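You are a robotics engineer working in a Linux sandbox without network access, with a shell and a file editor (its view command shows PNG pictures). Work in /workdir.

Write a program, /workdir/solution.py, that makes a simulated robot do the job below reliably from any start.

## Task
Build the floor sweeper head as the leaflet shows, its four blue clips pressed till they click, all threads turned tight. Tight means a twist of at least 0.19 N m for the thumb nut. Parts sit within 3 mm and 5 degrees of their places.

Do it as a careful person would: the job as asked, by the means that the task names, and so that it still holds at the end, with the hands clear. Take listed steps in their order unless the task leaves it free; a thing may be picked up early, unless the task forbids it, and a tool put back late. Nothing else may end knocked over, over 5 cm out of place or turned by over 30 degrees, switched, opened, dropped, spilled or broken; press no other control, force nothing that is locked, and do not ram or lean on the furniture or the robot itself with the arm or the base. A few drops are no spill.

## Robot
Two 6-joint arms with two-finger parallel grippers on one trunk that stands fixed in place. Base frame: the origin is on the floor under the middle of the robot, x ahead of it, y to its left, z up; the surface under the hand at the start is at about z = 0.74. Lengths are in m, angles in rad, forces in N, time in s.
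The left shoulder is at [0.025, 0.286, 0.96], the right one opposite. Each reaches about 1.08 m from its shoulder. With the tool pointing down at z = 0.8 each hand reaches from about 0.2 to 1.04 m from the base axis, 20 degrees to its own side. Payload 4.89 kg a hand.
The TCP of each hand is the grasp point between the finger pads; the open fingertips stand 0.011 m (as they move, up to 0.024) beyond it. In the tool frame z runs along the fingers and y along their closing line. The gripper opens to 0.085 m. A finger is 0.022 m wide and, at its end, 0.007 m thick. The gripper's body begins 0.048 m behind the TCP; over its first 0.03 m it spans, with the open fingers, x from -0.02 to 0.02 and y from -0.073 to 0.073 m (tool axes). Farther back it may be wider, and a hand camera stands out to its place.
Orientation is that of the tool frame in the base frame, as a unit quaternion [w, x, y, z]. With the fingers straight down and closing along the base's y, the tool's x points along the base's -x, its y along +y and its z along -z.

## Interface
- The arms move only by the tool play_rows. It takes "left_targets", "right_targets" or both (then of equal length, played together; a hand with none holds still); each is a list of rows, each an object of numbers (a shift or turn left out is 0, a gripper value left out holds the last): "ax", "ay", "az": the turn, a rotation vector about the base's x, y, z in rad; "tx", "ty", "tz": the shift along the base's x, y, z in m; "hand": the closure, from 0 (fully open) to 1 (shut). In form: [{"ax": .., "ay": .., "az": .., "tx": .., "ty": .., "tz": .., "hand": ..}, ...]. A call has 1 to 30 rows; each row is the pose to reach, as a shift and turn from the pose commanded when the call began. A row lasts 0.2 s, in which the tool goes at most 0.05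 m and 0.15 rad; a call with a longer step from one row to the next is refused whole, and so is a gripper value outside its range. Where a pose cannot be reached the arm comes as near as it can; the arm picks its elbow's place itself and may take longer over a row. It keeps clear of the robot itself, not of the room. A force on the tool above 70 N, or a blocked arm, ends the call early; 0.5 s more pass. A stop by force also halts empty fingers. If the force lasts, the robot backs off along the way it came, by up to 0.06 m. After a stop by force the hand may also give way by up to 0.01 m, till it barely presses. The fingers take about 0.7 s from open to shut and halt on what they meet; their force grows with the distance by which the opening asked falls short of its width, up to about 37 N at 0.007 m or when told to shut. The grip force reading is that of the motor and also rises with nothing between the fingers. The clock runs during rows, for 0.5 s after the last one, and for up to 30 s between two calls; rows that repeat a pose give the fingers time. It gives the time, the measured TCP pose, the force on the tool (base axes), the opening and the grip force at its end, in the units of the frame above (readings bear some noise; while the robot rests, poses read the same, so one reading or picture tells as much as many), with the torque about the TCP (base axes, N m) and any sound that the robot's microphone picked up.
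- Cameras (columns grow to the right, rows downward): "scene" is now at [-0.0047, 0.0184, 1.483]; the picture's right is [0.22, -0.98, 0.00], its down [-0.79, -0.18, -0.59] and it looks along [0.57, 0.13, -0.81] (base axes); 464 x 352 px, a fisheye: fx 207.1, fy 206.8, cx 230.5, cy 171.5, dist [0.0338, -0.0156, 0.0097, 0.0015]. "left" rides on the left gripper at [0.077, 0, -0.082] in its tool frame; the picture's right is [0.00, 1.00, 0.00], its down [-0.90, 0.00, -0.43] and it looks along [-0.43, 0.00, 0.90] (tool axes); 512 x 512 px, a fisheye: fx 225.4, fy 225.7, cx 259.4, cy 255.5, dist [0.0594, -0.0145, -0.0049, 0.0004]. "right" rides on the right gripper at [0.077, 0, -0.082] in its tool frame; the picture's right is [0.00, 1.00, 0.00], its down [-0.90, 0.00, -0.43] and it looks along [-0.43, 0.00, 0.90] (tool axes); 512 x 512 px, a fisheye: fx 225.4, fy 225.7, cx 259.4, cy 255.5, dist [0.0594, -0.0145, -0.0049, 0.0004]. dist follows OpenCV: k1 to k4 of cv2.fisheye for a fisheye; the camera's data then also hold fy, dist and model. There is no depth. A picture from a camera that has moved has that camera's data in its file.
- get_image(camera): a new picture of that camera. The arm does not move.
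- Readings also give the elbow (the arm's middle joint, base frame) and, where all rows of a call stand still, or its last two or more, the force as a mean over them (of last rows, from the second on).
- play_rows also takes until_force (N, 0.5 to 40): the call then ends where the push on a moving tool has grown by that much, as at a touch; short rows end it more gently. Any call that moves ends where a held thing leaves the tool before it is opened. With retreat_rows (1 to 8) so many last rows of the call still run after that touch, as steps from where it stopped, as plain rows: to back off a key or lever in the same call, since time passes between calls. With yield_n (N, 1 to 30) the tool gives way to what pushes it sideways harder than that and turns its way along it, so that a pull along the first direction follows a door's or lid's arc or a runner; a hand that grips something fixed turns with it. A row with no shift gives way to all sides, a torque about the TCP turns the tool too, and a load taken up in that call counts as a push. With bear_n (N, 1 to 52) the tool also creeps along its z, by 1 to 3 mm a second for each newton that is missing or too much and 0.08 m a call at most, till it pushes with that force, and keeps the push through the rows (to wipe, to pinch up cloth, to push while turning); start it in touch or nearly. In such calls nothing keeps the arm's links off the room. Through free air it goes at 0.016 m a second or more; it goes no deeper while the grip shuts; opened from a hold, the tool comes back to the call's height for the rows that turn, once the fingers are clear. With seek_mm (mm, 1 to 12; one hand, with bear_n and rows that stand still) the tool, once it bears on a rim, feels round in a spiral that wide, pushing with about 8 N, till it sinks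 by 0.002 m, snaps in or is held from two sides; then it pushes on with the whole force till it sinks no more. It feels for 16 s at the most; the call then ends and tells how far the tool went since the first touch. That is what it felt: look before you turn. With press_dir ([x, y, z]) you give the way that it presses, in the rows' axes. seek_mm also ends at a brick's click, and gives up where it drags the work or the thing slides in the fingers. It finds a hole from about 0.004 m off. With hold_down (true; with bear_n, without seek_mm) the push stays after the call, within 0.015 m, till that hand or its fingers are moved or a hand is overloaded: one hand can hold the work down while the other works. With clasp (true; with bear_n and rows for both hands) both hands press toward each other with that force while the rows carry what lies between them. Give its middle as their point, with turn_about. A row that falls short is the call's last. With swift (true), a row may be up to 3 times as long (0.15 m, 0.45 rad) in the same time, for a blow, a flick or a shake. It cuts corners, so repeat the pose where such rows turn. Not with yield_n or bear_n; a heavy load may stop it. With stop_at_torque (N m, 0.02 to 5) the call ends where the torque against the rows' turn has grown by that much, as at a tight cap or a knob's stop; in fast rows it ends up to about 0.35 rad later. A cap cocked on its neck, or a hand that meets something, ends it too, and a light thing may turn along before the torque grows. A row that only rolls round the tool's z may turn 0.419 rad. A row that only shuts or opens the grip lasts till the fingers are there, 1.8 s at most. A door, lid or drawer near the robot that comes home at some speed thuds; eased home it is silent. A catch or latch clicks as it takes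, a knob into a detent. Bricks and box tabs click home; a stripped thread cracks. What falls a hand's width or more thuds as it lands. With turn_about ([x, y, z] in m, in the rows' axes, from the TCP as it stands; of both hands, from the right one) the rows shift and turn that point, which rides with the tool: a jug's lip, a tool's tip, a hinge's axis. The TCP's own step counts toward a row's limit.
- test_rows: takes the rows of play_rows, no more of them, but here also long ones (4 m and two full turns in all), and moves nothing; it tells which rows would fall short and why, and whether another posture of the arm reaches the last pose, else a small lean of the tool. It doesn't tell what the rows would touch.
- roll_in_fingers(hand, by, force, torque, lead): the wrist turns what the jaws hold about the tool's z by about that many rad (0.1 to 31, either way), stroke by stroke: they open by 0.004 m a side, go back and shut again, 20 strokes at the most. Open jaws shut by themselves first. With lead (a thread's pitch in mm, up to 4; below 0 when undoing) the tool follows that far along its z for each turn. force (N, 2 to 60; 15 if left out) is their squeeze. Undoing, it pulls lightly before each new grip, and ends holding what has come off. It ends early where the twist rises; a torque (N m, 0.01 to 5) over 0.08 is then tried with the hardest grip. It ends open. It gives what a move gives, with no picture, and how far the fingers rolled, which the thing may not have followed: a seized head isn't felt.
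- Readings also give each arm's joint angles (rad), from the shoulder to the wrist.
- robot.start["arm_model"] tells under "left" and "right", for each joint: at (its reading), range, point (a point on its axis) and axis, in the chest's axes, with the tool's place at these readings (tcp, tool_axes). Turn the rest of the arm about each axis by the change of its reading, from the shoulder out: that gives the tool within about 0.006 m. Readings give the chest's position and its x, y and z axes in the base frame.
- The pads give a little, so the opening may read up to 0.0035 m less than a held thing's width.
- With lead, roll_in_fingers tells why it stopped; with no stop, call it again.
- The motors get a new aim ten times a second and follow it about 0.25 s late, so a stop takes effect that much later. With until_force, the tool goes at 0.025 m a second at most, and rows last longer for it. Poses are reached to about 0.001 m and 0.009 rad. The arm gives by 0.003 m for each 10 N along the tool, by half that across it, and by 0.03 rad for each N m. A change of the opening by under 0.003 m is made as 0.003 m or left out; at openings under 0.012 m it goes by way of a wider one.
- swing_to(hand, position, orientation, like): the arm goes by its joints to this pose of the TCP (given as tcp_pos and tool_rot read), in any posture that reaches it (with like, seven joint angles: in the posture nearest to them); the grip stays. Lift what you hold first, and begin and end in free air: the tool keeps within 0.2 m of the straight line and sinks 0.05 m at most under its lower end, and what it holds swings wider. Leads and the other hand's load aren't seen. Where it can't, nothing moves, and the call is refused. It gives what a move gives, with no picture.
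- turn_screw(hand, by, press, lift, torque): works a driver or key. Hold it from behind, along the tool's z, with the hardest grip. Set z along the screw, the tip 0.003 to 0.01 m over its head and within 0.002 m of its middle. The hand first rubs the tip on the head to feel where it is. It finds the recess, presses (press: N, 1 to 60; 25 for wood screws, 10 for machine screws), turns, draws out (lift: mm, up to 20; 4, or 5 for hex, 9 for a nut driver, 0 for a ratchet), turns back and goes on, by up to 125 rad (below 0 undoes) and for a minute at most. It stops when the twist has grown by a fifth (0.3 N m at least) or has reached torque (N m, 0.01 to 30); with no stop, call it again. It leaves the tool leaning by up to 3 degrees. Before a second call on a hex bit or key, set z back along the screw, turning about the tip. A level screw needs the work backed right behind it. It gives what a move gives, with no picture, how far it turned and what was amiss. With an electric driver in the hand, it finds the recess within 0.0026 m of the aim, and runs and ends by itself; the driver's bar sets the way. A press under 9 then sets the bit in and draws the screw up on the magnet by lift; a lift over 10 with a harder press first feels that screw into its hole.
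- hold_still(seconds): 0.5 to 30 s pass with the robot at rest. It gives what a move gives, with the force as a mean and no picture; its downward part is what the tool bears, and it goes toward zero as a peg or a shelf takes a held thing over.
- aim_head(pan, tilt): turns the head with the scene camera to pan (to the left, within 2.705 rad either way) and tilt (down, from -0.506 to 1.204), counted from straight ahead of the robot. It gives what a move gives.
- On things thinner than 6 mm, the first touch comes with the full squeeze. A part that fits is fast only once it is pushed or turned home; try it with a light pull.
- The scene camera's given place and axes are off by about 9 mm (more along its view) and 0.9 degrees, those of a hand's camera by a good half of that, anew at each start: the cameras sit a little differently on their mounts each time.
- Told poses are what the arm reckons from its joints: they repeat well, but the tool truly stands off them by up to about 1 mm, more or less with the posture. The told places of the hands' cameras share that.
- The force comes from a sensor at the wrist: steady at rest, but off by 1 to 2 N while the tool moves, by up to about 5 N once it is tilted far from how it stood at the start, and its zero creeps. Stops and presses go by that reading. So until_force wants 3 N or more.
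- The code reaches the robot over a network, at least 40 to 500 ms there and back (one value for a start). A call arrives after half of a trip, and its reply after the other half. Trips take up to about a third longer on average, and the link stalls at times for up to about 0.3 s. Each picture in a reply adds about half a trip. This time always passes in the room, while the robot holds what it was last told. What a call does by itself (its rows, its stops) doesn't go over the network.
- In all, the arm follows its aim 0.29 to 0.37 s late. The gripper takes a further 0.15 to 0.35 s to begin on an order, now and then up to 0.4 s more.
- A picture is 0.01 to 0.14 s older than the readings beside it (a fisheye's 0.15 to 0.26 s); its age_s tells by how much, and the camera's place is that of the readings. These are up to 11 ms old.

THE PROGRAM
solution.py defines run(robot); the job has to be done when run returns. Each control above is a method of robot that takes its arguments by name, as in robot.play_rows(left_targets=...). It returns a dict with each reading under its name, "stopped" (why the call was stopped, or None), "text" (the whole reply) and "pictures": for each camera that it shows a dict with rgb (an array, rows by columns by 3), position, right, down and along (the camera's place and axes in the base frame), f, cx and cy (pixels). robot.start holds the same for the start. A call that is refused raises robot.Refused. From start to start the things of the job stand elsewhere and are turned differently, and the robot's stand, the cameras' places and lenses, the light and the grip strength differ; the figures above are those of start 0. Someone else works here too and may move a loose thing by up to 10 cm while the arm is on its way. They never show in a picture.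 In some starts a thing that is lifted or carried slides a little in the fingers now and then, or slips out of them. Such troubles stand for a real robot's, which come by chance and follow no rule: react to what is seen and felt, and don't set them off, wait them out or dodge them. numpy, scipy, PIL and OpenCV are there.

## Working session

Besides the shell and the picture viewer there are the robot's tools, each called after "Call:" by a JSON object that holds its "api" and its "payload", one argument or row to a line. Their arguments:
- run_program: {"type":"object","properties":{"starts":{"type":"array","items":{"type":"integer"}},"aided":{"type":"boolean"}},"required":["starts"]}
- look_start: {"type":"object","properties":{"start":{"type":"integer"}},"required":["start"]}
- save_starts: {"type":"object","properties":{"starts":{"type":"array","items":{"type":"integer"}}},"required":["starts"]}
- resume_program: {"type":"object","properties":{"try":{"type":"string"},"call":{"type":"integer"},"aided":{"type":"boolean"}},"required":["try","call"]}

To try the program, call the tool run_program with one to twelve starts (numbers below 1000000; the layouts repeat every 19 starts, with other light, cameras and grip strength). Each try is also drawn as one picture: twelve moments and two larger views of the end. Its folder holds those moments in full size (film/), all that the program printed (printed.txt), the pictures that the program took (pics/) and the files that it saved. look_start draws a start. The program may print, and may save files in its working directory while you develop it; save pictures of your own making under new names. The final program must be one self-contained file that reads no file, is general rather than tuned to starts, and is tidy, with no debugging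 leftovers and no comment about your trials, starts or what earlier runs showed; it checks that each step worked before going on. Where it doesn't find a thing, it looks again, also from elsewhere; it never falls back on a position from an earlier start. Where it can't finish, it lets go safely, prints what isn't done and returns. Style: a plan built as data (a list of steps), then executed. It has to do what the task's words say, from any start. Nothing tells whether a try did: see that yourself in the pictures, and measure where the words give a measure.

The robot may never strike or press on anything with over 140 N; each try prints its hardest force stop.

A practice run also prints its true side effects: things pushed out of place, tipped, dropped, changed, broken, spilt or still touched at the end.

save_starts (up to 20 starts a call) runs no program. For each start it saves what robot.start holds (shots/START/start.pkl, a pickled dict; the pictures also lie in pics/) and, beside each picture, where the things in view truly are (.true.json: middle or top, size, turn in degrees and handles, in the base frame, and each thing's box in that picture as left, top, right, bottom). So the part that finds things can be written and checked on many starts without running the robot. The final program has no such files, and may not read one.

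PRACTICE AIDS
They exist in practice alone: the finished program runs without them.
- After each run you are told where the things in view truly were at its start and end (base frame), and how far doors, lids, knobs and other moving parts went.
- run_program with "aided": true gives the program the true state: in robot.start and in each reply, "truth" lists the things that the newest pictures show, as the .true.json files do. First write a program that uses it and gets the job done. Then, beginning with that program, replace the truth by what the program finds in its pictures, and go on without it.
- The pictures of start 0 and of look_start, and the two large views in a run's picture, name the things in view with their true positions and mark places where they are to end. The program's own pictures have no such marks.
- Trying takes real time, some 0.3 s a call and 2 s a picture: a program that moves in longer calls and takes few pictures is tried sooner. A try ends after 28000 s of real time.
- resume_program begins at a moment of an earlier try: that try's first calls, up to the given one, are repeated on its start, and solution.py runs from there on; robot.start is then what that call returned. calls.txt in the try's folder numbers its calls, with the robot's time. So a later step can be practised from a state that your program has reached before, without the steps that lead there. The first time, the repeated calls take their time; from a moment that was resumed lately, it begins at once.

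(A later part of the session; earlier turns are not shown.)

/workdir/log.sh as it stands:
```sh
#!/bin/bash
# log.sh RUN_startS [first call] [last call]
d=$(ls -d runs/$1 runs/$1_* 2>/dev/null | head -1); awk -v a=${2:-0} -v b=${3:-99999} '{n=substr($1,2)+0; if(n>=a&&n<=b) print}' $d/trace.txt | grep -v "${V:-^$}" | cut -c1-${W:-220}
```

Call:
{"api": "run_program", "payload": {
  "starts": [38,40,41,42,43,44,45,48],
  "aided": true
}}

```text
start 38: the program ran to its end; ended at 1208 s after 609 calls; force stops 1, the hardest at 70 N; side effects: none; picture: runs/013_start38/film.png
truly, at the start (base frame, m): bearing block middle [0.622, 0.408, 0.763], turned 70.0 degrees; bearing block middle [0.62, 0.304, 0.763], turned 47.0 degrees; bearing block middle [0.812, 0.223, 0.763], turned -25.0 degrees; bearing block middle [0.621, 0.448, 0.763], turned -168.0 degrees; brush roller middle [0.656, -0.191, 0.77], turned -90.0 degrees; roller comb middle [0.798, -0.229, 0.765], turned -81.0 degrees; dust box middle [0.87, 0.079, 0.764], turned -104.0 degrees; brush roller middle [0.726, -0.191, 0.77], turned -90.0 degrees; roller comb middle [0.934, -0.281, 0.765], turned 93.0 degrees; dust box middle [0.896, -0.071, 0.764], turned -90.0 degrees; sweeper hood middle [0.861, 0.444, 0.778], turned 133.0 degrees; pole bracket middle [0.672, 0.207, 0.774], turned -15.0 degrees; bearing clip middle [0.643, -0.361, 0.758], turned -91.0 degrees; bearing clip middle [0.83, -0.161, 0.758], turned 156.0 degrees; bearing clip middle [0.884, -0.366, 0.758], turned -99.0 degrees; bearing clip middle [0.693, -0.314, 0.758], turned -25.0 degrees
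truly, at the end (base frame, m): sweeper hood middle [0.732, 0.044, 0.783], turned 90.0 degrees; pole bracket middle [0.732, 0.045, 0.835], turned -90.0 degrees; thumb nut middle [0.732, -0.01, 0.833], turned -45.0 degrees; thumb nut middle [0.731, 0.1, 0.833], turned -22.0 degrees; motor boot middle [0.595, -0.69, 0.76], turned -90.0 degrees; motor middle [0.605, -0.775, 0.782], turned -90.0 degrees; tank seal middle [0.675, -0.75, 0.746], turned -90.0 degrees
[186] bearing clip at x -27.25, y 80 mm on the chassis: the right hand fell short of its aim (stopped in row 10 (right hand): the held thing left the tool; the commanded pose is now the measured one).
[199] bearing clip at x -27.25, y 80 mm on the chassis: the right hand fell short of its aim (stopped in row 7 (right hand): the held thing left the tool; the commanded pose is now the measured one).
[289] bearing clip at x -27.25, y -80 mm on the chassis: the fingers did not close on the bearing clip as they should.
[299] bearing clip at x -27.25, y -80 mm on the chassis: the fingers did not close on the bearing clip as they should.
[395] roller comb at x -53.3, y 0 mm on the chassis: the right hand fell short of its aim (stopped in row 17 (right hand): the held thing left the tool; the commanded pose is now the measured one).
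[475] The roller comb at x -53.3, y 0 mm on the chassis has left its seat.
[475] roller comb at x -53.3, y 0 mm on the chassis: no roller comb is to be had.
[609] The sweeper head is built.

start 40: the program ran to its end; ended at 813 s after 415 calls; force stops 0; side effects: none; picture: runs/013_start40/film.png
truly, at the start (base frame, m): bearing block middle [0.58, 0.179, 0.763], turned 92.0 degrees; bearing block middle [0.638, 0.278, 0.763], turned 79.0 degrees; bearing block middle [0.488, 0.442, 0.763], turned 170.0 degrees; bearing block middle [0.492, 0.195, 0.763], turned -10.0 degrees; brush roller middle [0.506, -0.191, 0.77], turned -90.0 degrees; roller comb middle [0.607, -0.378, 0.765], turned -163.0 degrees; dust box middle [0.739, 0.114, 0.764], turned -104.0 degrees; brush roller middle [0.576, -0.191, 0.77], turned -90.0 degrees; roller comb middle [0.686, -0.191, 0.765], turned -90.0 degrees; dust box middle [0.746, -0.071, 0.764], turned -90.0 degrees; sweeper hood middle [0.68, 0.423, 0.779], turned -73.0 degrees; pole bracket middle [0.599, 0.237, 0.774], turned -5.0 degrees; bearing clip middle [0.491, -0.35, 0.758], turned -73.0 degrees; bearing clip middle [0.484, -0.415, 0.748], turned -167.0 degrees; bearing clip middle [0.746, -0.173, 0.758], turned 96.0 degrees; bearing clip middle [0.703, -0.345, 0.758], turned 96.0 degrees
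truly, at the end (base frame, m): sweeper hood middle [0.581, 0.045, 0.783], turned -90.0 degrees; pole bracket middle [0.58, 0.046, 0.835], turned -90.0 degrees; thumb nut middle [0.58, -0.01, 0.833], turned 18.0 degrees; thumb nut middle [0.58, 0.1, 0.833], turned 121.0 degrees; motor boot middle [0.445, -0.69, 0.76], turned -90.0 degrees; tank seal middle [0.525, -0.67, 0.746], turned -90.0 degrees; clean tank middle [0.64, -0.665, 0.799], turned -90.0 degrees; motor middle [0.455, -0.775, 0.782], turned -90.0 degrees; tank seal middle [0.525, -0.75, 0.746], turned -90.0 degrees; strainer middle [0.59, -0.75, 0.753], turned -90.0 degrees; filler cap middle [0.665, -0.75, 0.754], turned -90.0 degrees; impeller middle [0.455, -0.855, 0.748], turned -90.0 degrees
[92] bearing block at x 27.25, y -80 mm on the chassis: the fingers did not close on the bearing block as they should.
[415] The sweeper head is built.

start 41: the program ran to its end; ended at 905 s after 465 calls; force stops 0; side effects: none; picture: runs/013_start41/film.png
truly, at the start (base frame, m): bearing block middle [0.475, 0.292, 0.763], turned -25.0 degrees; bearing block middle [0.515, 0.144, 0.763], turned 161.0 degrees; bearing block middle [0.533, 0.181, 0.763], turned -113.0 degrees; bearing block middle [0.532, 0.241, 0.763], turned 170.0 degrees; brush roller middle [0.506, -0.241, 0.77], turned -90.0 degrees; roller comb middle [0.641, -0.241, 0.765], turned -90.0 degrees; dust box middle [0.746, 0.034, 0.764], turned -90.0 degrees; brush roller middle [0.576, -0.241, 0.77], turned -90.0 degrees; roller comb middle [0.686, -0.241, 0.765], turned -90.0 degrees; dust box middle [0.799, -0.344, 0.764], turned 37.0 degrees; sweeper hood middle [0.653, 0.391, 0.779], turned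 98.0 degrees; pole bracket middle [0.595, 0.192, 0.774], turned 92.0 degrees; bearing clip middle [0.478, -0.437, 0.758], turned 168.0 degrees; bearing clip middle [0.633, -0.405, 0.758], turned -135.0 degrees; bearing clip middle [0.512, -0.386, 0.758], turned 139.0 degrees; bearing clip middle [0.762, -0.238, 0.758], turned 163.0 degrees
truly, at the end (base frame, m): sweeper hood middle [0.581, -0.005, 0.783], turned -90.0 degrees; pole bracket middle [0.581, -0.005, 0.835], turned 90.0 degrees; thumb nut middle [0.581, -0.061, 0.833], turned 112.0 degrees; thumb nut middle [0.58, 0.049, 0.833], turned 67.0 degrees; motor boot middle [0.445, -0.74, 0.76], turned -90.0 degrees; tank seal middle [0.525, -0.72, 0.746], turned -90.0 degrees; clean tank middle [0.64, -0.715, 0.799], turned -90.0 degrees; motor middle [0.455, -0.825, 0.782], turned -90.0 degrees; tank seal middle [0.525, -0.8, 0.746], turned -90.0 degrees; strainer middle [0.59, -0.8, 0.753], turned -90.0 degrees
[402] thumb nut at x 0, y -55 mm on the chassis: the thumb nut does not sit in its place.
[407] thumb nut at x 0, y -55 mm on the chassis: the thumb nut does not come loose.
[465] The sweeper head is built.

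start 42: the program ran to its end; ended at 994 s after 451 calls; force stops 0; side effects: none; picture: runs/013_start42/film.png
truly, at the start (base frame, m): bearing block middle [0.55, 0.292, 0.763], turned 39.0 degrees; bearing block middle [0.579, 0.397, 0.763], turned 150.0 degrees; bearing block middle [0.602, 0.558, 0.763], turned 43.0 degrees; bearing block middle [0.52, 0.368, 0.763], turned -85.0 degrees; brush roller middle [0.556, -0.091, 0.77], turned -90.0 degrees; roller comb middle [0.691, -0.091, 0.765], turned -90.0 degrees; dust box middle [0.796, 0.184, 0.764], turned -90.0 degrees; brush roller middle [0.626, -0.091, 0.77], turned -90.0 degrees; roller comb middle [0.742, 0.089, 0.768], turned 70.0 degrees; dust box middle [0.796, 0.029, 0.764], turned -90.0 degrees; sweeper hood middle [0.753, 0.508, 0.779], turned 171.0 degrees; pole bracket middle [0.736, 0.319, 0.774], turned 0.0 degrees; bearing clip middle [0.551, -0.259, 0.758], turned 101.0 degrees; bearing clip middle [0.669, -0.275, 0.758], turned 179.0 degrees; bearing clip middle [0.747, 0.017, 0.758], turned -176.0 degrees; bearing clip middle [0.748, -0.293, 0.758], turned 21.0 degrees
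truly, at the end (base frame, m): sweeper hood middle [0.63, 0.146, 0.783], turned 90.0 degrees; pole bracket middle [0.63, 0.146, 0.835], turned -90.0 degrees; thumb nut middle [0.631, 0.09, 0.833], turned 46.0 degrees; thumb nut middle [0.631, 0.2, 0.833], turned -67.0 degrees; motor boot middle [0.495, -0.59, 0.76], turned -90.0 degrees; motor middle [0.505, -0.675, 0.782], turned -90.0 degrees; tank seal middle [0.575, -0.57, 0.746], turned -90.0 degrees; tank seal middle [0.575, -0.65, 0.746], turned -90.0 degrees; clean tank middle [0.69, -0.565, 0.799], turned -90.0 degrees; strainer middle [0.64, -0.65, 0.753], turned -90.0 degrees; impeller middle [0.505, -0.755, 0.748], turned -90.0 degrees; filler cap middle [0.715, -0.65, 0.754], turned -90.0 degrees
[57] bearing block at x 27.25, y 80 mm on the chassis: the left hand fell short of its aim (stopped in row 7 (left hand): the held thing left the tool; the commanded pose is now the measured one).
[451] The sweeper head is built.

start 43: the program ran to its end; ended at 852 s after 416 calls; force stops 0; side effects: none; picture: runs/013_start43/film.png
truly, at the start (base frame, m): bearing block middle [0.636, 0.509, 0.763], turned 103.0 degrees; bearing block middle [0.797, 0.341, 0.763], turned 33.0 degrees; bearing block middle [0.594, 0.579, 0.763], turned -42.0 degrees; bearing block middle [0.611, 0.393, 0.763], turned 54.0 degrees; brush roller middle [0.556, -0.041, 0.77], turned -90.0 degrees; roller comb middle [0.691, -0.041, 0.765], turned -90.0 degrees; dust box middle [0.644, 0.336, 0.764], turned 0.0 degrees; brush roller middle [0.626, -0.041, 0.77], turned -90.0 degrees; roller comb middle [0.736, -0.041, 0.765], turned -90.0 degrees; dust box middle [0.796, 0.079, 0.764],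 turned -90.0 degrees; sweeper hood middle [0.788, 0.541, 0.779], turned -10.0 degrees; pole bracket middle [0.736, 0.369, 0.774], turned 0.0 degrees; bearing clip middle [0.592, -0.265, 0.748], turned 154.0 degrees; bearing clip middle [0.808, -0.005, 0.758], turned -140.0 degrees; bearing clip middle [0.798, -0.196, 0.758], turned -91.0 degrees; bearing clip middle [0.722, -0.13, 0.758], turned 83.0 degrees
truly, at the end (base frame, m): sweeper hood middle [0.63, 0.194, 0.783], turned -90.0 degrees; pole bracket middle [0.63, 0.194, 0.835], turned -90.0 degrees; thumb nut middle [0.63, 0.139, 0.833], turned -74.0 degrees; thumb nut middle [0.63, 0.249, 0.833], turned -67.0 degrees; motor boot middle [0.495, -0.54, 0.76], turned -90.0 degrees; motor middle [0.505, -0.625, 0.782], turned -90.0 degrees; tank seal middle [0.575, -0.52, 0.746], turned -90.0 degrees; tank seal middle [0.575, -0.6, 0.746], turned -90.0 degrees; impeller middle [0.505, -0.705, 0.748], turned -90.0 degrees; clean tank middle [0.69, -0.515, 0.799], turned -90.0 degrees; strainer middle [0.64, -0.6, 0.753], turned -90.0 degrees; filler cap middle [0.715, -0.6, 0.754], turned -90.0 degrees; sweeper frame middle [0.63, 0.194, 0.791], turned -90.0 degrees
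[56] bearing block at x 27.25, y 80 mm on the chassis: the fingers did not close on the bearing block as they should.
[416] The sweeper head is built.

start 44: the program ran to its end; ended at 829 s after 387 calls; force stops 0; side effects: none; picture: runs/013_start44/film.png
truly, at the start (base frame, m): bearing block middle [0.607, 0.148, 0.763], turned 139.0 degrees; bearing block middle [0.547, 0.163, 0.763], turned -2.0 degrees; bearing block middle [0.556, 0.427, 0.763], turned 3.0 degrees; bearing block middle [0.599, 0.362, 0.763], turned 109.0 degrees; brush roller middle [0.556, -0.241, 0.77], turned -90.0 degrees; roller comb middle [0.816, -0.366, 0.763], turned -137.0 degrees; dust box middle [0.768, 0.06, 0.764], turned 77.0 degrees; brush roller middle [0.626, -0.241, 0.77], turned -90.0 degrees; roller comb middle [0.736, -0.241, 0.765], turned -90.0 degrees; dust box middle [0.796, -0.121, 0.764], turned -90.0 degrees; sweeper hood middle [0.769, 0.381, 0.778], turned 140.0 degrees; pole bracket middle [0.736, 0.169, 0.774], turned 0.0 degrees; bearing clip middle [0.639, -0.392, 0.758], turned -141.0 degrees; bearing clip middle [0.865, -0.276, 0.748], turned -149.0 degrees; bearing clip middle [0.577, -0.421, 0.758], turned 102.0 degrees; bearing clip middle [0.588, -0.357, 0.758], turned -158.0 degrees
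truly, at the end (base frame, m): bearing block middle [0.604, -0.087, 0.767], turned 90.0 degrees; bearing block middle [0.658, -0.087, 0.767], turned -90.0 degrees; bearing block middle [0.658, 0.074, 0.767], turned -90.0 degrees; bearing block middle [0.603, 0.073, 0.767], turned 90.0 degrees; brush roller middle [0.658, -0.008, 0.769], turned -90.0 degrees; roller comb middle [0.552, 0.234, 0.765], turned -90.0 degrees; dust box middle [0.768, 0.06, 0.764], turned 77.0 degrees; brush roller middle [0.603, -0.008, 0.769], turned -90.0 degrees; roller comb middle [0.736, -0.241, 0.765], turned -90.0 degrees; dust box middle [0.796, -0.121, 0.764], turned -90.0 degrees; sweeper hood middle [0.769, 0.381, 0.778], turned 140.0 degrees; pole bracket middle [0.736, 0.169, 0.774], turned 0.0 degrees; bearing clip middle [0.603, 0.073, 0.782], turned -90.0 degrees; bearing clip middle [0.865, -0.276, 0.748], turned -149.0 degrees; bearing clip middle [0.658, -0.087, 0.782], turned -89.0 degrees; bearing clip middle [0.658, 0.074, 0.782], turned -90.0 degrees
[147] brush roller at x -27.25, y 0 mm on the chassis: the right hand fell short of its aim (stopped in row 4 (right hand): the held thing left the tool; the commanded pose is now the measured one).
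[256] bearing clip at x -27.25, y -80 mm on the chassis: there is no free way for the right hand.
[260] bearing clip at x -27.25, y -80 mm on the chassis: there is no free way for the right hand.
[298] bearing clip at x -27.25, y -80 mm on the chassis: there is no free way for the right hand.
[302] bearing clip at x -27.25, y -80 mm on the chassis: there is no free way for the right hand.
[340] bearing clip at x -27.25, y -80 mm on the chassis: there is no free way for the right hand.
[344] bearing clip at x -27.25, y -80 mm on the chassis: there is no free way for the right hand.
[382] bearing clip at x -27.25, y -80 mm on the chassis: there is no free way for the right hand.
[386] Giving up: the bearing clip at x -27.25, y -80 mm on the chassis could not be fitted.
[387] Not done: bearing clip at x -27.25, y -80 mm on the chassis.
[387] Not done: roller comb at x 53.3, y 0 mm on the chassis.
[387] Not done: roller comb at x -53.3, y 0 mm on the chassis.
[387] Not done: dust box at x 78.85, y 0 mm on the chassis.
[387] Not done: dust box at x -78.85, y 0 mm on the chassis.
[387] Not done: hood at x 0, y 0 mm on the chassis.
[387] Not done: pole bracket at x 0, y 0 mm on the chassis.
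[387] Not done: thumb nut at x 0, y 55 mm on the chassis.
[387] Not done: thumb nut at x 0, y -55 mm on the chassis.

start 45: the program ran to its end; ended at 831 s after 403 calls; force stops 0; side effects: none; picture: runs/013_start45/film.png
truly, at the start (base frame, m): bearing block middle [0.541, 0.459, 0.763], turned 93.0 degrees; bearing block middle [0.566, 0.287, 0.763], turned 18.0 degrees; bearing block middle [0.502, 0.515, 0.763], turned 11.0 degrees; bearing block middle [0.509, 0.396, 0.763], turned -170.0 degrees; brush roller middle [0.506, -0.091, 0.77], turned -90.0 degrees; roller comb middle [0.641, -0.091, 0.765], turned -90.0 degrees; dust box middle [0.746, 0.184, 0.764], turned -90.0 degrees; brush roller middle [0.576, -0.091, 0.77], turned -90.0 degrees; roller comb middle [0.711, -0.042, 0.765], turned -177.0 degrees; dust box middle [0.746, 0.029, 0.764], turned -90.0 degrees; sweeper hood middle [0.7, 0.539, 0.779], turned -19.0 degrees; pole bracket middle [0.686, 0.319, 0.774], turned 0.0 degrees; bearing clip middle [0.531, -0.269, 0.758], turned 178.0 degrees; bearing clip middle [0.635, -0.173, 0.758], turned -121.0 degrees; bearing clip middle [0.472, -0.24, 0.758], turned 150.0 degrees; bearing clip middle [0.791, -0.2, 0.758], turned -80.0 degrees
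truly, at the end (base frame, m): sweeper hood middle [0.581, 0.144, 0.783], turned -90.0 degrees; pole bracket middle [0.581, 0.143, 0.835], turned -90.0 degrees; thumb nut middle [0.581, 0.198, 0.833], turned -135.0 degrees; thumb nut middle [0.581, 0.088, 0.833], turned 113.0 degrees; motor boot middle [0.445, -0.59, 0.76], turned -90.0 degrees; tank seal middle [0.525, -0.57, 0.746], turned -90.0 degrees; motor middle [0.455, -0.675, 0.782], turned -90.0 degrees; clean tank middle [0.64, -0.565, 0.799], turned -90.0 degrees; tank seal middle [0.525, -0.65, 0.746], turned -90.0 degrees; strainer middle [0.59, -0.65, 0.753], turned -90.0 degrees; impeller middle [0.455, -0.755, 0.748], turned -90.0 degrees; filler cap middle [0.665, -0.65, 0.754], turned -90.0 degrees
[403] The sweeper head is built.

start 48: the program ran to its end; ended at 802 s after 401 calls; force stops 0; side effects: none; picture: runs/013_start48/film.png
truly, at the start (base frame, m): bearing block middle [0.572, 0.275, 0.763], turned 26.0 degrees; bearing block middle [0.608, 0.315, 0.763], turned 51.0 degrees; bearing block middle [0.622, 0.257, 0.763], turned 167.0 degrees; bearing block middle [0.834, 0.357, 0.763], turned -124.0 degrees; brush roller middle [0.606, -0.141, 0.77], turned -90.0 degrees; roller comb middle [0.719, -0.096, 0.765], turned 94.0 degrees; dust box middle [0.846, 0.134, 0.764], turned -90.0 degrees; brush roller middle [0.676, -0.141, 0.77], turned -90.0 degrees; roller comb middle [0.786, -0.141, 0.765], turned -90.0 degrees; dust box middle [0.815, -0.116, 0.764], turned 90.0 degrees; sweeper hood middle [0.778, 0.529, 0.778], turned -47.0 degrees; pole bracket middle [0.786, 0.269, 0.774], turned 0.0 degrees; bearing clip middle [0.803, -0.341,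 0.758], turned 125.0 degrees; bearing clip middle [0.803, -0.297, 0.758], turned 31.0 degrees; bearing clip middle [0.912, -0.278, 0.748], turned -43.0 degrees; bearing clip middle [0.576, -0.328, 0.758], turned -72.0 degrees
truly, at the end (base frame, m): sweeper hood middle [0.681, 0.096, 0.783], turned -90.0 degrees; pole bracket middle [0.681, 0.096, 0.835], turned -90.0 degrees; thumb nut middle [0.681, 0.138, 0.831], turned -122.0 degrees; thumb nut middle [0.784, -0.235, 0.757], turned 174.0 degrees; sweeper frame middle [0.681, 0.095, 0.791], turned -90.0 degrees; sweeper kit board middle [0.731, 0.094, 0.757], turned -90.0 degrees; sweeper leaflet middle [1.015, 0.037, 0.873], turned -90.0 degrees
[372] thumb nut at x 0, y 55 mm on the chassis: the right hand fell short of its aim (stopped in row 7 (right hand): the held thing left the tool; the commanded pose is now the measured one).
[393] thumb nut at x 0, y 55 mm on the chassis: the right hand fell short of its aim (out of reach).
[395] thumb nut at x 0, y 55 mm on the chassis: there is no free way for the right hand.
[396] thumb nut at x 0, y 55 mm on the chassis: there is no free way for the right hand.
[397] thumb nut at x 0, y 55 mm on the chassis: there is no free way for the right hand.
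[398] thumb nut at x 0, y 55 mm on the chassis: there is no free way for the right hand.
[399] thumb nut at x 0, y 55 mm on the chassis: there is no free way for the right hand.
[400] thumb nut at x 0, y 55 mm on the chassis: there is no free way for the right hand.
[400] Giving up: the thumb nut at x 0, y 55 mm on the chassis could not be fitted.
[401] While withdrawing, there is no free way for the right hand.
[401] Not done: thumb nut at x 0, y 55 mm on the chassis.
[401] Not done: thumb nut at x 0, y -55 mm on the chassis.
```

```bash
cd /workdir; pkill -f "seq 1 500"; sort -k2 -n tmp/mem.txt | tail -2; for s in 38 40 41 42 43 44 45 48; do tail -1 runs/013_start$s/trace.txt; done; V="chassis \|colour\|tight" W=200 ./log.sh 013_start48 360 402
```

```text
05:08:16 2543 17 1.22
05:15:16 2584 17 1.83
[609] end, cpu 337 peak MB 708
[415] end, cpu 177 peak MB 557
[465] end, cpu 191 peak MB 553
[451] end, cpu 211 peak MB 512
[416] end, cpu 175 peak MB 497
[387] end, cpu 291 peak MB 749
[403] end, cpu 154 peak MB 597
[401] end, cpu 169 peak MB 600
[363] measure pole bracket 0.0 0.4 0.1 -0.0 0.1 0.0 0.72 188
[363] == step 16 thumb nut move 1, t 724.8, cpu 159
[368] inspect thumb nut moved 0.1 0.3 0.1 tilt 0 (1.12, 0.72, [(106, 0.72, 2), (51, 0.4, -2)])
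[368] == step 16 thumb nut move 2, t 738.4, cpu 161
[368] move right thumb nut cost -1.9 grasp 0.0256 0.30000000000000004 0 at 739.6 -291.6 749.9 0.0 0.0 14.4  
[372]    reply: stopped in row 7 (right hand): the held thing left the tool; the commanded pose is now the measured one {'heard': 'thud'}
[372] !!! thumb nut at x 0, y 55 mm on the chassis: the right hand fell short of its aim (stopped in row 7 (right hand): the held thing left the tool; the commanded pose is now the measured one).
[378] look for thumb nut at 750.7 -204.2 750.0 found ('784.0 -235.3 756.0', 180, (1.12, 0.54, [(87, 0.54, -2), (59, 0.49, 2)]))
[378] measure hood -0.7 0.7 -0.0 -0.2 0.2 -0.1 0.68 100
[378] == step 16 thumb nut move 4, t 759.5, cpu 164
[382] inspect thumb nut moved 0.6 -0.1 -0.8 tilt 0 (1.16, 0.73, [(108, 0.73, 2), (78, 0.51, -2)])
[382] == step 16 thumb nut move 5, t 769.1, cpu 166
[382] move right thumb nut cost -1.3 grasp 0.0256 0.30000000000000004 0 at 868.0 -160.6 748.8 0.0 -0.0 13.3  
[387]    wide 3.2 1.7 2.1 11.8 -28.7 -0.0 0.23 93 0.44 73
[387] sight -3.5 0.6 -4.3 0.1 -30.6 0.0 0.44 73
[387]       TRUTH off 0.3 0.1 -1.2 tilt 2 mine 31
[388]    reply: None {'right hand out of reach, approached as far as the arm can': 'row 3 (row 3: joint 3 at its end (1 is at the shoulder); short by 0.014 m and 0.14 rad)'}
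[389] sight 0.0 -0.1 0.1 -0.0 -0.0 -0.0 0.38 73
[390]    reply: None {'right hand out of reach, approached as far as the arm can': 'row 1 (row 1: joint 3 at its end (1 is at the shoulder); short by 0.013 m and 0.14 rad)'}
[393]    reply: None {'right hand out of reach, approached as far as the arm can': 'row 2 (row 2: joint 3 at its end (1 is at the shoulder); short by 0.03 m and 0.0 rad)'}
[393] !!! thumb nut at x 0, y 55 mm on the chassis: the right hand fell short of its aim (out of reach).
[395] !!! thumb nut at x 0, y 55 mm on the chassis: there is no free way for the right hand.
[396] == step 16 thumb nut move 8, t 793.6, cpu 167
[396] !!! thumb nut at x 0, y 55 mm on the chassis: there is no free way for the right hand.
[397] !!! thumb nut at x 0, y 55 mm on the chassis: there is no free way for the right hand.
[398] == step 16 thumb nut move 11, t 796.8, cpu 167
[398] !!! thumb nut at x 0, y 55 mm on the chassis: there is no free way for the right hand.
[399] !!! thumb nut at x 0, y 55 mm on the chassis: there is no free way for the right hand.
[400] == step 16 thumb nut move 14, t 800.0, cpu 168
[400] !!! thumb nut at x 0, y 55 mm on the chassis: there is no free way for the right hand.
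[401] !!! While withdrawing, there is no free way for the right hand.
[401] !!! Not done: thumb nut at x 0, y 55 mm on the chassis.
[401] !!! Not done: thumb nut at x 0, y -55 mm on the chassis.
[401] end, cpu 169 peak MB 600
```

```bash
cd /workdir && V="chassis \|colour\|tight" W=230 ./log.sh 013_start44 245 262; grep -A14 "^--- 39[2-4] " runs/013_start48/replies.txt | grep -v "^left\|chest\|head" | cut -c1-330
```

```text
[249] sight 0.3 -0.4 -0.1 -0.0 -0.1 0.2 0.66 163
[252] == step 9 bearing clip move 3, t 524.5, cpu 129
[256] inspect bearing clip moved 1.0 0.5 -1.1 tilt 0 (1.08, 0.72, [(124, 0.72, 2), (68, 0.41, 1), (50, 0.32, -2)])
[256] == step 9 bearing clip move 4, t 531.1, cpu 131
[256] move right bearing clip cost 14.1 grasp 0.016 6.1 40 at 865.7 -276.5 739.0 -0.0 -0.0 119.9 aside 
[256] !!! bearing clip at x -27.25, y -80 mm on the chassis: there is no free way for the right hand.
[256] == step 9 bearing clip move 6, t 531.1, cpu 132
[260] inspect bearing clip moved -0.1 -0.1 0.2 tilt 0 (1.09, 0.72, [(120, 0.72, 2), (51, 0.37, 1), (47, 0.31, 1)])
[260] == step 9 bearing clip move 7, t 538.4, cpu 134
[260] move right bearing clip cost 14.6 grasp 0.016 6.1 40 at 865.6 -276.6 739.2 -0.0 -0.0 120.0 aside 
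[260] !!! bearing clip at x -27.25, y -80 mm on the chassis: there is no free way for the right hand.
--- 392 play_rows {}
t: 788.9
right_tcp_pos: [0.6824, 0.1501, 0.8703]
right_tool_rot: [-0.128, -0.195, 0.972, -0.027]
right_force: [-0.6, -2.2, 1.8]
right_mean force: [-0.63, -1.75, 0.76]
--
--- 393 play_rows {}
t: 790.1
right_tcp_pos: [0.6813, 0.1492, 0.8985]
right_tool_rot: [-0.124, -0.196, 0.972, -0.023]
right_force: [-0.4, -1.3, -0.6]
right_moment: [0.14, -0.03, -0.05]
right_finger_gap: 0.03
--
--- 394 play_rows {}
t: 791.3
right_tcp_pos: [0.6812, 0.1491, 0.8986]
right_tool_rot: [-0.124, -0.196, 0.972, -0.023]
right_force: [-0.7, -0.9, -0.7]
right_mean force: [-0.65, -1.18, -0.61]
```

```bash
cd /workdir && V="chassis \|colour\|tight\|== step" W=210 ./log.sh 013_start38 280 305; echo; V="chassis \|colour\|tight\|== step" W=210 ./log.sh 013_start38 388 500; grep -n "70 N\|force on the tool" runs/013_start38/replies.txt | cut -c1-300
```

```text
[281]    reply: None {'heard': 'snap'}
[281] pressed 28 0.4 -0.0 -1.2 -0.1 -0.2 0.2 snap
[286] inspect bearing clip moved -0.1 -0.1 -0.0 tilt 0 (1.06, 0.68, [(114, 0.68, 2), (75, 0.37, 1), (70, 0.39, 1)])
[286] move right bearing clip cost 6.5 grasp 0.016 6.1 0 at 698.9 -271.7 750.7 -0.0 -0.0 40.3  
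[289]    reply: stopped in row 1 (right hand): the force on the tool passed its limit at 70 N (the readings are from after the stop); the commanded pose is now the measured one {'stops so far': '1, the hardest 
[289] !!! bearing clip at x -27.25, y -80 mm on the chassis: the fingers did not close on the bearing clip as they should.
[290]    reply: None {'stops so far': '1, the hardest at 70 N'}
[291]    reply: None {'stops so far': '1, the hardest at 70 N'}
[292]    reply: None {'stops so far': '1, the hardest at 70 N'}
[294]    reply: None {'stops so far': '1, the hardest at 70 N'}
[295] inspect bearing clip moved 0.5 -0.6 -0.0 tilt 0 (1.05, 0.69, [(115, 0.69, 2), (78, 0.37, 1), (65, 0.38, 1)])
[295] move right bearing clip cost 7.1 grasp 0.016 6.1 0 at 699.4 -272.3 750.7 -0.0 0.0 41.2  
[296]    reply: None {'stops so far': '1, the hardest at 70 N'}
[297]    reply: None {'stops so far': '1, the hardest at 70 N'}
[298]    reply: None {'stops so far': '1, the hardest at 70 N'}
[299]    reply: None {'stops so far': '1, the hardest at 70 N'}
[299] !!! bearing clip at x -27.25, y -80 mm on the chassis: the fingers did not close on the bearing clip as they should.
[300]    reply: None {'stops so far': '1, the hardest at 70 N'}
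[301]    reply: None {'stops so far': '1, the hardest at 70 N'}
[302]    reply: None {'stops so far': '1, the hardest at 70 N'}
[303]    reply: None {'stops so far': '1, the hardest at 70 N'}
[305]    reply: None {'stops so far': '1, the hardest at 70 N'}

[388]    reply: None {'stops so far': '1, the hardest at 70 N'}
[390]    reply: None {'stops so far': '1, the hardest at 70 N'}
[391] inspect roller comb moved -0.7 -1.4 2.6 tilt 2 (1.09, 0.61, [(153, 0.61, 2), (93, 0.34, -2)])
[391]       TRUTH off -0.5 1.5 -1.8 tilt 0 mine 2
[391] move right roller comb cost 1.2 grasp 0.008 2.0 2 at 934.8 -282.3 751.8 0.7 -1.4 3.3  
[392]    reply: None {'stops so far': '1, the hardest at 70 N'}
[393]    reply: None {'stops so far': '1, the hardest at 70 N'}
[394]    reply: None {'stops so far': '1, the hardest at 70 N'}
[395]    reply: stopped in row 17 (right hand): the held thing left the tool; the commanded pose is now the measured one {'heard': 'thud', 'stops so far': '1, the hardest at 70 N'}
[395] !!! roller comb at x -53.3, y 0 mm on the chassis: the right hand fell short of its aim (stopped in row 17 (right hand): the held thing left the tool; the commanded pose is now the measured one).
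[396]    reply: None {'stops so far': '1, the hardest at 70 N'}
[397]    reply: None {'stops so far': '1, the hardest at 70 N'}
[398]    reply: None {'stops so far': '1, the hardest at 70 N'}
[400]    reply: None {'stops so far': '1, the hardest at 70 N'}
[401] look for roller comb at 846.0 -130.6 750.0 found ('817.0 -130.0 765.0', 179, (1.07, 0.37, [(112, 0.37, -2), (58, 0.33, 2)]))
[401] measure brush roller 0.4 -0.3 0.7 -0.3 0.6 -0.1 0.5 198
[401] measure brush roller -0.4 -0.7 0.0 1.3 -0.4 -0.2 0.28 163
[401] measure roller comb 0.0 -0.7 1.2 0.3 -1.1 0.1 0.72 370
[402]    reply: None {'stops so far': '1, the hardest at 70 N'}
[404]    reply: None {'stops so far': '1, the hardest at 70 N'}
[405] inspect roller comb moved -0.2 0.7 1.4 tilt 179 (1.04, 0.48, [(192, 0.48, -2), (63, 0.37, 2)])
[405] move right roller comb cost 9.5 grasp 0.008 0.30000000000000004 1 at 816.5 -129.4 781.5 -35.4 175.4 -0.1  handover
[406]    reply: None {'stops so far': '1, the hardest at 70 N'}
[407]    reply: None {'stops so far': '1, the hardest at 70 N'}
[408]    reply: None {'stops so far': '1, the hardest at 70 N'}
[409]    reply: None {'stops so far': '1, the hardest at 70 N'}
[410]    reply: None {'stops so far': '1, the hardest at 70 N'}
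[411] sight -0.5 -0.6 0.0 -0.1 -0.0 -0.1 0.36 278
[412]    reply: None {'stops so far': '1, the hardest at 70 N'}
[413]    reply: None {'stops so far': '1, the hardest at 70 N'}
[414] handover 0.3 1.2 0.7 -0.3 0.2 0.2 0.71 161
[415]    reply: None {'stops so far': '1, the hardest at 70 N'}
[416]    reply: None {'stops so far': '1, the hardest at 70 N'}
[417]    reply: None {'stops so far': '1, the hardest at 70 N'}
[418]    reply: None {'stops so far': '1, the hardest at 70 N'}
[419]    reply: None {'stops so far': '1, the hardest at 70 N'}
[420]    reply: None {'stops so far': '1, the hardest at 70 N'}
[421]    reply: None {'stops so far': '1, the hardest at 70 N'}
[422] sight -0.3 -0.2 5.5 0.0 -1.1 0.0 0.56 171
[422]       TRUTH off 0.1 3.0 4.2 tilt 0 mine 1
[423]    reply: None {'stops so far': '1, the hardest at 70 N'}
[424] sight 0.3 -0.1 0.1 -0.0 0.0 0.2 0.61 162
[424]       TRUTH off 0.1 3.3 4.6 tilt 1 mine 0
[425]    reply: None {'stops so far': '1, the hardest at 70 N'}
[426]    reply: None {'stops so far': '1, the hardest at 70 N'}
[427]    reply: None {'stops so far': '1, the hardest at 70 N'}
[428]    reply: None {'stops so far': '1, the hardest at 70 N'}
[429]    reply: None {'stops so far': '1, the hardest at 70 N'}
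[430] measure roller comb 1.2 0.0 0.1 1.0 -0.6 0.3 0.76 171
[430]       TRUTH off -0.6 2.2 9.8 tilt 0 mine 1
[431]    reply: None {'stops so far': '1, the hardest at 70 N'}
[433]    reply: None {'stops so far': '1, the hardest at 70 N'}
[434] inspect dust box moved 0.1 0.6 -0.1 tilt 1 (0.88, 0.65, [(272, 0.65, 2), (143, 0.74, 0), (143, 0.74, -2)])
[434] move left dust box cost -0.1 grasp 0.0029 0.1 1 at 870.8 80.5 750.1 -1.4 0.2 165.5  
[435]    reply: None {'stops so far': '1, the hardest at 70 N'}
[436]    reply: None {'stops so far': '1, the hardest at 70 N'}
[437]    reply: None {'stops so far': '1, the hardest at 70 N'}
[438]    reply: None {'stops so far': '1, the hardest at 70 N'}
[439]    reply: None {'stops so far': '1, the hardest at 70 N'}
[440] sight 1.3 0.1 -0.4 0.0 -0.0 -0.1 0.62 190
[441]    reply: None {'stops so far': '1, the hardest at 70 N'}
[442] sight 0.1 0.1 -0.2 0.0 -0.0 0.0 0.62 188
[443]    reply: None {'stops so far': '1, the hardest at 70 N'}
[444]    reply: stopped in row 1 (left hand): the force on the tool changed by as much as was asked; the commanded pose now lies on the row's line, as far along as the tool got {'stops so far': '1, the hardest 
[444]    height -0.3 -0.1 0.4 -0.0 -0.4 -0.2 [0.4, 0.3, 1.0]
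[445]    reply: None {'stops so far': '1, the hardest at 70 N'}
[446]    reply: None {'stops so far': '1, the hardest at 70 N'}
[447]    reply: None {'stops so far': '1, the hardest at 70 N'}
[448] measure dust box -0.4 0.5 1.1 0.5 -0.0 -0.3 0.78 281
[449]    reply: None {'stops so far': '1, the hardest at 70 N'}
[450]    reply: None {'stops so far': '1, the hardest at 70 N'}
[452]    reply: None {'stops so far': '1, the hardest at 70 N'}
[453] inspect dust box moved 0.0 -0.1 -0.3 tilt 1 (0.85, 0.6, [(244, 0.6, 2), (138, 0.72, 0), (138, 0.72, -2)])
[453] move right dust box cost 0.0 grasp 0.0029 0.0 1 at 896.7 -70.5 750.3 -0.2 -1.1 0.0  
[454]    reply: None {'stops so far': '1, the hardest at 70 N'}
[455]    reply: None {'stops so far': '1, the hardest at 70 N'}
[456]    reply: None {'stops so far': '1, the hardest at 70 N'}
[457]    reply: None {'stops so far': '1, the hardest at 70 N'}
[458] sight -0.3 0.1 0.2 -0.0 -0.2 -0.0 0.57 228
[459]    reply: None {'stops so far': '1, the hardest at 70 N'}
[460] sight -0.3 -0.1 -0.5 -0.0 0.0 -0.0 0.63 209
[461]    reply: None {'stops so far': '1, the hardest at 70 N'}
[462]    reply: stopped in row 1 (right hand): the force on the tool changed by as much as was asked; the commanded pose now lies on the row's line, as far along as the tool got {'stops so far': '1, the hardest
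[462]    height 0.2 -0.1 0.6 0.0 0.1 -0.1 [-0.9, 0.6, 1.2]
[463]    reply: None {'stops so far': '1, the hardest at 70 N'}
[464]    reply: None {'stops so far': '1, the hardest at 70 N'}
[465]    reply: None {'stops so far': '1, the hardest at 70 N'}
[466] measure dust box -0.1 -0.5 0.5 -0.0 0.2 -0.0 0.81 287
[467]    reply: None {'stops so far': '1, the hardest at 70 N'}
[468]    reply: None {'stops so far': '1, the hardest at 70 N'}
[470]    reply: None {'stops so far': '1, the hardest at 70 N'}
[471] inspect hood moved 0.3 0.5 -0.0 tilt 4 (0.68, 0.77, [(279, 0.77, 2), (279, 0.77, 2)])
[471] move left hood cost -1.9 grasp 0.032 0.0 4 at 860.2 442.7 749.7 -2.8 3.2 42.9  
[472]    reply: None {'stops so far': '1, the hardest at 70 N'}
[474]    reply: None {'stops so far': '1, the hardest at 70 N'}
[475] measure brush roller 0.8 0.3 0.5 0.1 0.3 -0.1 0.5 245
[475] measure brush roller 0.3 0.4 0.1 0.4 -0.4 -0.4 0.31 285
[475] measure roller comb 0.1 0.2 -0.3 -0.2 0.0 0.1 0.61 414
[475] measure roller comb 0.8 3.2 4.9 -0.1 -2.3 0.4 0.33 426
[475]       TRUTH off 0.2 -0.4 5.2 tilt 0 mine 2
[475] measure dust box -0.1 1.1 0.1 0.1 -0.2 -0.1 0.76 448
[475] measure dust box 0.0 0.5 -0.2 0.4 0.4 -0.2 0.65 535
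[475] !!! roller comb at x -53.3, y 0 mm on the chassis: no roller comb is to be had.
[476]    reply: None {'stops so far': '1, the hardest at 70 N'}
[477]    reply: None {'stops so far': '1, the hardest at 70 N'}
[479]    reply: None {'stops so far': '1, the hardest at 70 N'}
[481]    reply: None {'stops so far': '1, the hardest at 70 N'}
[483]    reply: None {'stops so far': '1, the hardest at 70 N'}
[485]    reply: None {'stops so far': '1, the hardest at 70 N'}
[487]    reply: None {'stops so far': '1, the hardest at 70 N'}
[489]    reply: None {'stops so far': '1, the hardest at 70 N'}
[491]    reply: None {'stops so far': '1, the hardest at 70 N'}
[493]    reply: None {'stops so far': '1, the hardest at 70 N'}
[494]    reply: None {'stops so far': '1, the hardest at 70 N'}
[496]    reply: None {'stops so far': '1, the hardest at 70 N'}
[498]    reply: None {'stops so far': '1, the hardest at 70 N'}
[500]    reply: None {'stops so far': '1, the hardest at 70 N'}
827:stopped in row 1 (left hand): the force on the tool changed by as much as was asked; the commanded pose now lies on the row's line, as far along as the tool got
1108:stopped in row 1 (left hand): the force on the tool changed by as much as was asked; the commanded pose now lies on the row's line, as far along as the tool got
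1389:stopped in row 1 (left hand): the force on the tool changed by as much as was asked; the commanded pose now lies on the row's line, as far along as the tool got
1720:stopped in row 1 (left hand): the force on the tool changed by as much as was asked; the commanded pose now lies on the row's line, as far along as the tool got
2069:stopped in row 1 (right hand): the force on the tool changed by as much as was asked; the commanded pose now lies on the row's line, as far along as the tool got
2350:stopped in row 1 (right hand): the force on the tool changed by as much as was asked; the commanded pose now lies on the row's line, as far along as the tool got
2631:stopped in row 1 (right hand): the force on the tool changed by as much as was asked; the commanded pose now lies on the row's line, as far along as the tool got
2770:stopped in row 1 (right hand): the force on the tool changed by as much as was asked; the commanded pose now lies on the row's line, as far along as the tool got
3877:stopped in row 1 (right hand): the force on the tool changed by as much as was asked; the commanded pose now lies on the row's line, as far along as the tool got
4016:stopped in row 1 (right hand): the force on the tool changed by as much as was asked; the commanded pose now lies on the row's line, as far along as the tool got
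4272:stopped in row 1 (right hand): the force on the tool changed by as much as was asked; the commanded pose now lies on the row's line, as far along as the tool got
4411:stopped in row 1 (right hand): the force on the tool changed by as much as was asked; the commanded pose now lies on the row's line, as far along as the tool got
4575:stops so far: 1, the hardest at 70 N
4576:stopped in row 1 (right hand): the force on the tool passed its limit at 70 N (the readings are from after the stop); the commanded pose is now the measured one
4601:stops so far: 1, the hardest at 70 N
4624:stops so far: 1, the hardest at 70 N
4647:stops so far: 1, the hardest at 70 N
4672:stops so far: 1, the hardest at 70 N
4697:stops so far: 1, the hardest at 70 N
4720:stops so far: 1, the hardest at 70 N
4743:stops so far: 1, the hardest at 70 N
4768:stops so far: 1, the hardest at 70 N
4793:stops so far: 1, the hardest at 70 N
4816:stops so far: 1, the hardest at 70 N
4839:stops so far: 1, the hardest at 70 N
4862:stops so far: 1, the hardest at 70 N
4887:stops so far: 1, the hardest at 70 N
4912:stops so far: 1, the hardest at 70 N
4937:stops so far: 1, the hardest at 70 N
4962:stops so far: 1, the hardest at 70 N
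4987:stops so far: 1, the hardest at 70 N
5012:stops so far: 1, the hardest at 70 N
5037:stops so far: 1, the hardest at 70 N
5062:stops so far: 1, the hardest at 70 N
5085:stops so far: 1, the hardest at 70 N
5110:stops so far: 1, the hardest at 70 N
5135:stops so far: 1, the hardest at 70 N
5160:stops so far: 1, the hardest at 70 N
5185:stops so far: 1, the hardest at 70 N
5210:stops so far: 1, the hardest at 70 N
5235:stops so far: 1, the hardest at 70 N
5260:stops so far: 1, the hardest at 70 N
5285:stops so far: 1, the hardest at 70 N
5310:stops so far: 1, the hardest at 70 N
5335:stops so far: 1, the hardest at 70 N
5358:stops so far: 1, the hardest at 70 N
5383:stops so far: 1, the hardest at 70 N
5406:stops so far: 1, the hardest at 70 N
5431:stops so far: 1, the hardest at 70 N
5432:stopped in row 3 (right hand): the force on the tool changed by as much as was asked; the commanded pose now lies on the row's line, as far along as the tool got
5457:stops so far: 1, the hardest at 70 N
5480:stops so far: 1, the hardest at 70 N
5503:stops so far: 1, the hardest at 70 N
5528:stops so far: 1, the hardest at 70 N
5553:stops so far: 1, the hardest at 70 N
5576:stops so far: 1, the hardest at 70 N
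5601:stops so far: 1, the hardest at 70 N
5624:stops so far: 1, the hardest at 70 N
5649:stops so far: 1, the hardest at 70 N
5674:stops so far: 1, the hardest at 70 N
5697:stops so far: 1, the hardest at 70 N
5698:stopped in row 1 (right hand): the force on the tool changed by as much as was asked; the commanded pose now lies on the row's line, as far along as the tool got
5723:stops so far: 1, the hardest at 70 N
5746:stops so far: 1, the hardest at 70 N
5771:stops so far: 1, the hardest at 70 N
5796:stops so far: 1, the hardest at 70 N
5819:stops so far: 1, the hardest at 70 N
5842:stops so far: 1, the hardest at 70 N
5843:stopped in row 1 (right hand): the force on the tool changed by as much as was asked; the commanded pose now lies on the row's line, as far along as the tool got
5869:stops so far: 1, the hardest at 70 N
5892:stops so far: 1, the hardest at 70 N
5915:stops so far: 1, the hardest at 70 N
5940:stops so far: 1, the hardest at 70 N
5965:stops so far: 1, the hardest at 70 N
5988:stops so far: 1, the hardest at 70 N
6013:stops so far: 1, the hardest at 70 N
6036:stops so far: 1, the hardest at 70 N
6059:stops so far: 1, the hardest at 70 N
6084:stops so far: 1, the hardest at 70 N
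6109:stops so far: 1, the hardest at 70 N
6132:stops so far: 1, the hardest at 70 N
6157:stops so far: 1, the hardest at 70 N
6180:stops so far: 1, the hardest at 70 N
6205:stops so far: 1, the hardest at 70 N
6230:stops so far: 1, the hardest at 70 N
6255:stops so far: 1, the hardest at 70 N
6280:stops so far: 1, the hardest at 70 N
6303:stops so far: 1, the hardest at 70 N
6328:stops so far: 1, the hardest at 70 N
6352:stops so far: 1, the hardest at 70 N
6378:stops so far: 1, the hardest at 70 N
6401:stops so far: 1, the hardest at 70 N
6424:stops so far: 1, the hardest at 70 N
6449:stops so far: 1, the hardest at 70 N
6474:stops so far: 1, the hardest at 70 N
6499:stops so far: 1, the hardest at 70 N
6524:stops so far: 1, the hardest at 70 N
6547:stops so far: 1, the hardest at 70 N
6570:stops so far: 1, the hardest at 70 N
6595:stops so far: 1, the hardest at 70 N
6618:stops so far: 1, the hardest at 70 N
6643:stops so far: 1, the hardest at 70 N
6666:stops so far: 1, the hardest at 70 N
6691:stops so far: 1, the hardest at 70 N
6714:stops so far: 1, the hardest at 70 N
6739:stops so far: 1, the hardest at 70 N
6764:stops so far: 1, the hardest at 70 N
6787:stops so far: 1, the hardest at 70 N
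6810:stops so far: 1, the hardest at 70 N
6833:stops so far: 1, the hardest at 70 N
6858:stops so far: 1, the hardest at 70 N
6883:stops so far: 1, the hardest at 70 N
6906:stops so far: 1, the hardest at 70 N
6931:stops so far: 1, the hardest at 70 N
6954:stops so far: 1, the hardest at 70 N
6979:stops so far: 1, the hardest at 70 N
7004:stops so far: 1, the hardest at 70 N
7029:stops so far: 1, the hardest at 70 N
7054:stops so far: 1, the hardest at 70 N
7077:stops so far: 1, the hardest at 70 N
7102:stops so far: 1, the hardest at 70 N
7125:stops so far: 1, the hardest at 70 N
7148:stops so far: 1, the hardest at 70 N
7173:stops so far: 1, the hardest at 70 N
7198:stops so far: 1, the hardest at 70 N
7221:stops so far: 1, the hardest at 70 N
7222:stopped in row 1 (left hand): the force on the tool changed by as much as was asked; the commanded pose now lies on the row's line, as far along as the tool got
7247:stops so far: 1, the hardest at 70 N
7270:stops so far: 1, the hardest at 70 N
7295:stops so far: 1, the hardest at 70 N
7320:stops so far: 1, the hardest at 70 N
7343:stops so far: 1, the hardest at 70 N
7368:stops so far: 1, the hardest at 70 N
7393:stops so far: 1, the hardest at 70 N
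7416:stops so far: 1, the hardest at 70 N
7441:stops so far: 1, the hardest at 70 N
7464:stops so far: 1, the hardest at 70 N
7489:stops so far: 1, the hardest at 70 N
7514:stops so far: 1, the hardest at 70 N
7537:stops so far: 1, the hardest at 70 N
7538:stopped in row 1 (right hand): the force on the tool changed by as much as was asked; the commanded pose now lies on the row's line, as far along as the tool got
7563:stops so far: 1, the hardest at 70 N
7586:stops so far: 1, the hardest at 70 N
7611:stops so far: 1, the hardest at 70 N
7636:stops so far: 1, the hardest at 70 N
7659:stops so far: 1, the hardest at 70 N
7684:stops so far: 1, the hardest at 70 N
7709:stops so far: 1, the hardest at 70 N
7734:stops so far: 1, the hardest at 70 N
7759:stops so far: 1, the hardest at 70 N
7782:stops so far: 1, the hardest at 70 N
7807:stops so far: 1, the hardest at 70 N
7832:stops so far: 1, the hardest at 70 N
7857:stops so far: 1, the hardest at 70 N
7882:stops so far: 1, the hardest at 70 N
7907:stops so far: 1, the hardest at 70 N
7932:stops so far: 1, the hardest at 70 N
7957:stops so far: 1, the hardest at 70 N
7982:stops so far: 1, the hardest at 70 N
8005:stops so far: 1, the hardest at 70 N
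8030:stops so far: 1, the hardest at 70 N
8055:stops so far: 1, the hardest at 70 N
8080:stops so far: 1, the hardest at 70 N
8105:stops so far: 1, the hardest at 70 N
8130:stops so far: 1, the hardest at 70 N
8155:stops so far: 1, the hardest at 70 N
8180:stops so far: 1, the hardest at 70 N
8205:stops so far: 1, the hardest at 70 N
8230:stops so far: 1, the hardest at 70 N
8255:stops so far: 1, the hardest at 70 N
8278:stops so far: 1, the hardest at 70 N
8303:stops so far: 1, the hardest at 70 N
8326:stops so far: 1, the hardest at 70 N
8349:stops so far: 1, the hardest at 70 N
8374:stops so far: 1, the hardest at 70 N
8399:stops so far: 1, the hardest at 70 N
8422:stops so far: 1, the hardest at 70 N
8447:stops so far: 1, the hardest at 70 N
8470:stops so far: 1, the hardest at 70 N
8495:stops so far: 1, the hardest at 70 N
8520:stops so far: 1, the hardest at 70 N
8543:stops so far: 1, the hardest at 70 N
8568:stops so far: 1, the hardest at 70 N
8593:stops so far: 1, the hardest at 70 N
8618:stops so far: 1, the hardest at 70 N
8643:stops so far: 1, the hardest at 70 N
8668:stops so far: 1, the hardest at 70 N
8693:stops so far: 1, the hardest at 70 N
8716:stops so far: 1, the hardest at 70 N
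8739:stops so far: 1, the hardest at 70 N
8764:stops so far: 1, the hardest at 70 N
8787:stops so far: 1, the hardest at 70 N
8812:stops so far: 1, the hardest at 70 N
8837:stops so far: 1, the hardest at 70 N
8860:stops so far: 1, the hardest at 70 N
8861:stopped in row 2 (left hand): the force on the tool changed by as much as was asked; the commanded pose now lies on the row's line, as far along as the tool got
8886:stops so far: 1, the hardest at 70 N
8909:stops so far: 1, the hardest at 70 N
8934:stops so far: 1, the hardest at 70 N
8959:stops so far: 1, the hardest at 70 N
8984:stops so far: 1, the hardest at 70 N
9009:stops so far: 1, the hardest at 70 N
9034:stops so far: 1, the hardest at 70 N
9057:stops so far: 1, the hardest at 70 N
9082:stops so far: 1, the hardest at 70 N
9105:stops so far: 1, the hardest at 70 N
9130:stops so far: 1, the hardest at 70 N
9155:stops so far: 1, the hardest at 70 N
9178:stops so far: 1, the hardest at 70 N
9179:stopped in row 1 (left hand): the force on the tool changed by as much as was asked; the commanded pose now lies on the row's line, as far along as the tool got
9204:stops so far: 1, the hardest at 70 N
9227:stops so far: 1, the hardest at 70 N
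9252:stops so far: 1, the hardest at 70 N
9277:stops so far: 1, the hardest at 70 N
9300:stops so far: 1, the hardest at 70 N
9325:stops so far: 1, the hardest at 70 N
9350:stops so far: 1, the hardest at 70 N
9373:stops so far: 1, the hardest at 70 N
9398:stops so far: 1, the hardest at 70 N
9421:stops so far: 1, the hardest at 70 N
9446:stops so far: 1, the hardest at 70 N
9471:stops so far: 1, the hardest at 70 N
9494:stops so far: 1, the hardest at 70 N
9495:stopped in row 1 (right hand): the force on the tool changed by as much as was asked; the commanded pose now lies on the row's line, as far along as the tool got
9520:stops so far: 1, the hardest at 70 N
9543:stops so far: 1, the hardest at 70 N
9568:stops so far: 1, the hardest at 70 N
9593:stops so far: 1, the hardest at 70 N
9618:stops so far: 1, the hardest at 70 N
9643:stops so far: 1, the hardest at 70 N
9666:stops so far: 1, the hardest at 70 N
9691:stops so far: 1, the hardest at 70 N
9714:stops so far: 1, the hardest at 70 N
9739:stops so far: 1, the hardest at 70 N
9764:stops so far: 1, the hardest at 70 N
9787:stops so far: 1, the hardest at 70 N
9788:stopped in row 1 (right hand): the force on the tool changed by as much as was asked; the commanded pose now lies on the row's line, as far along as the tool got
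9813:stops so far: 1, the hardest at 70 N
9838:stops so far: 1, the hardest at 70 N
9861:stops so far: 1, the hardest at 70 N
9886:stops so far: 1, the hardest at 70 N
9911:stops so far: 1, the hardest at 70 N
```

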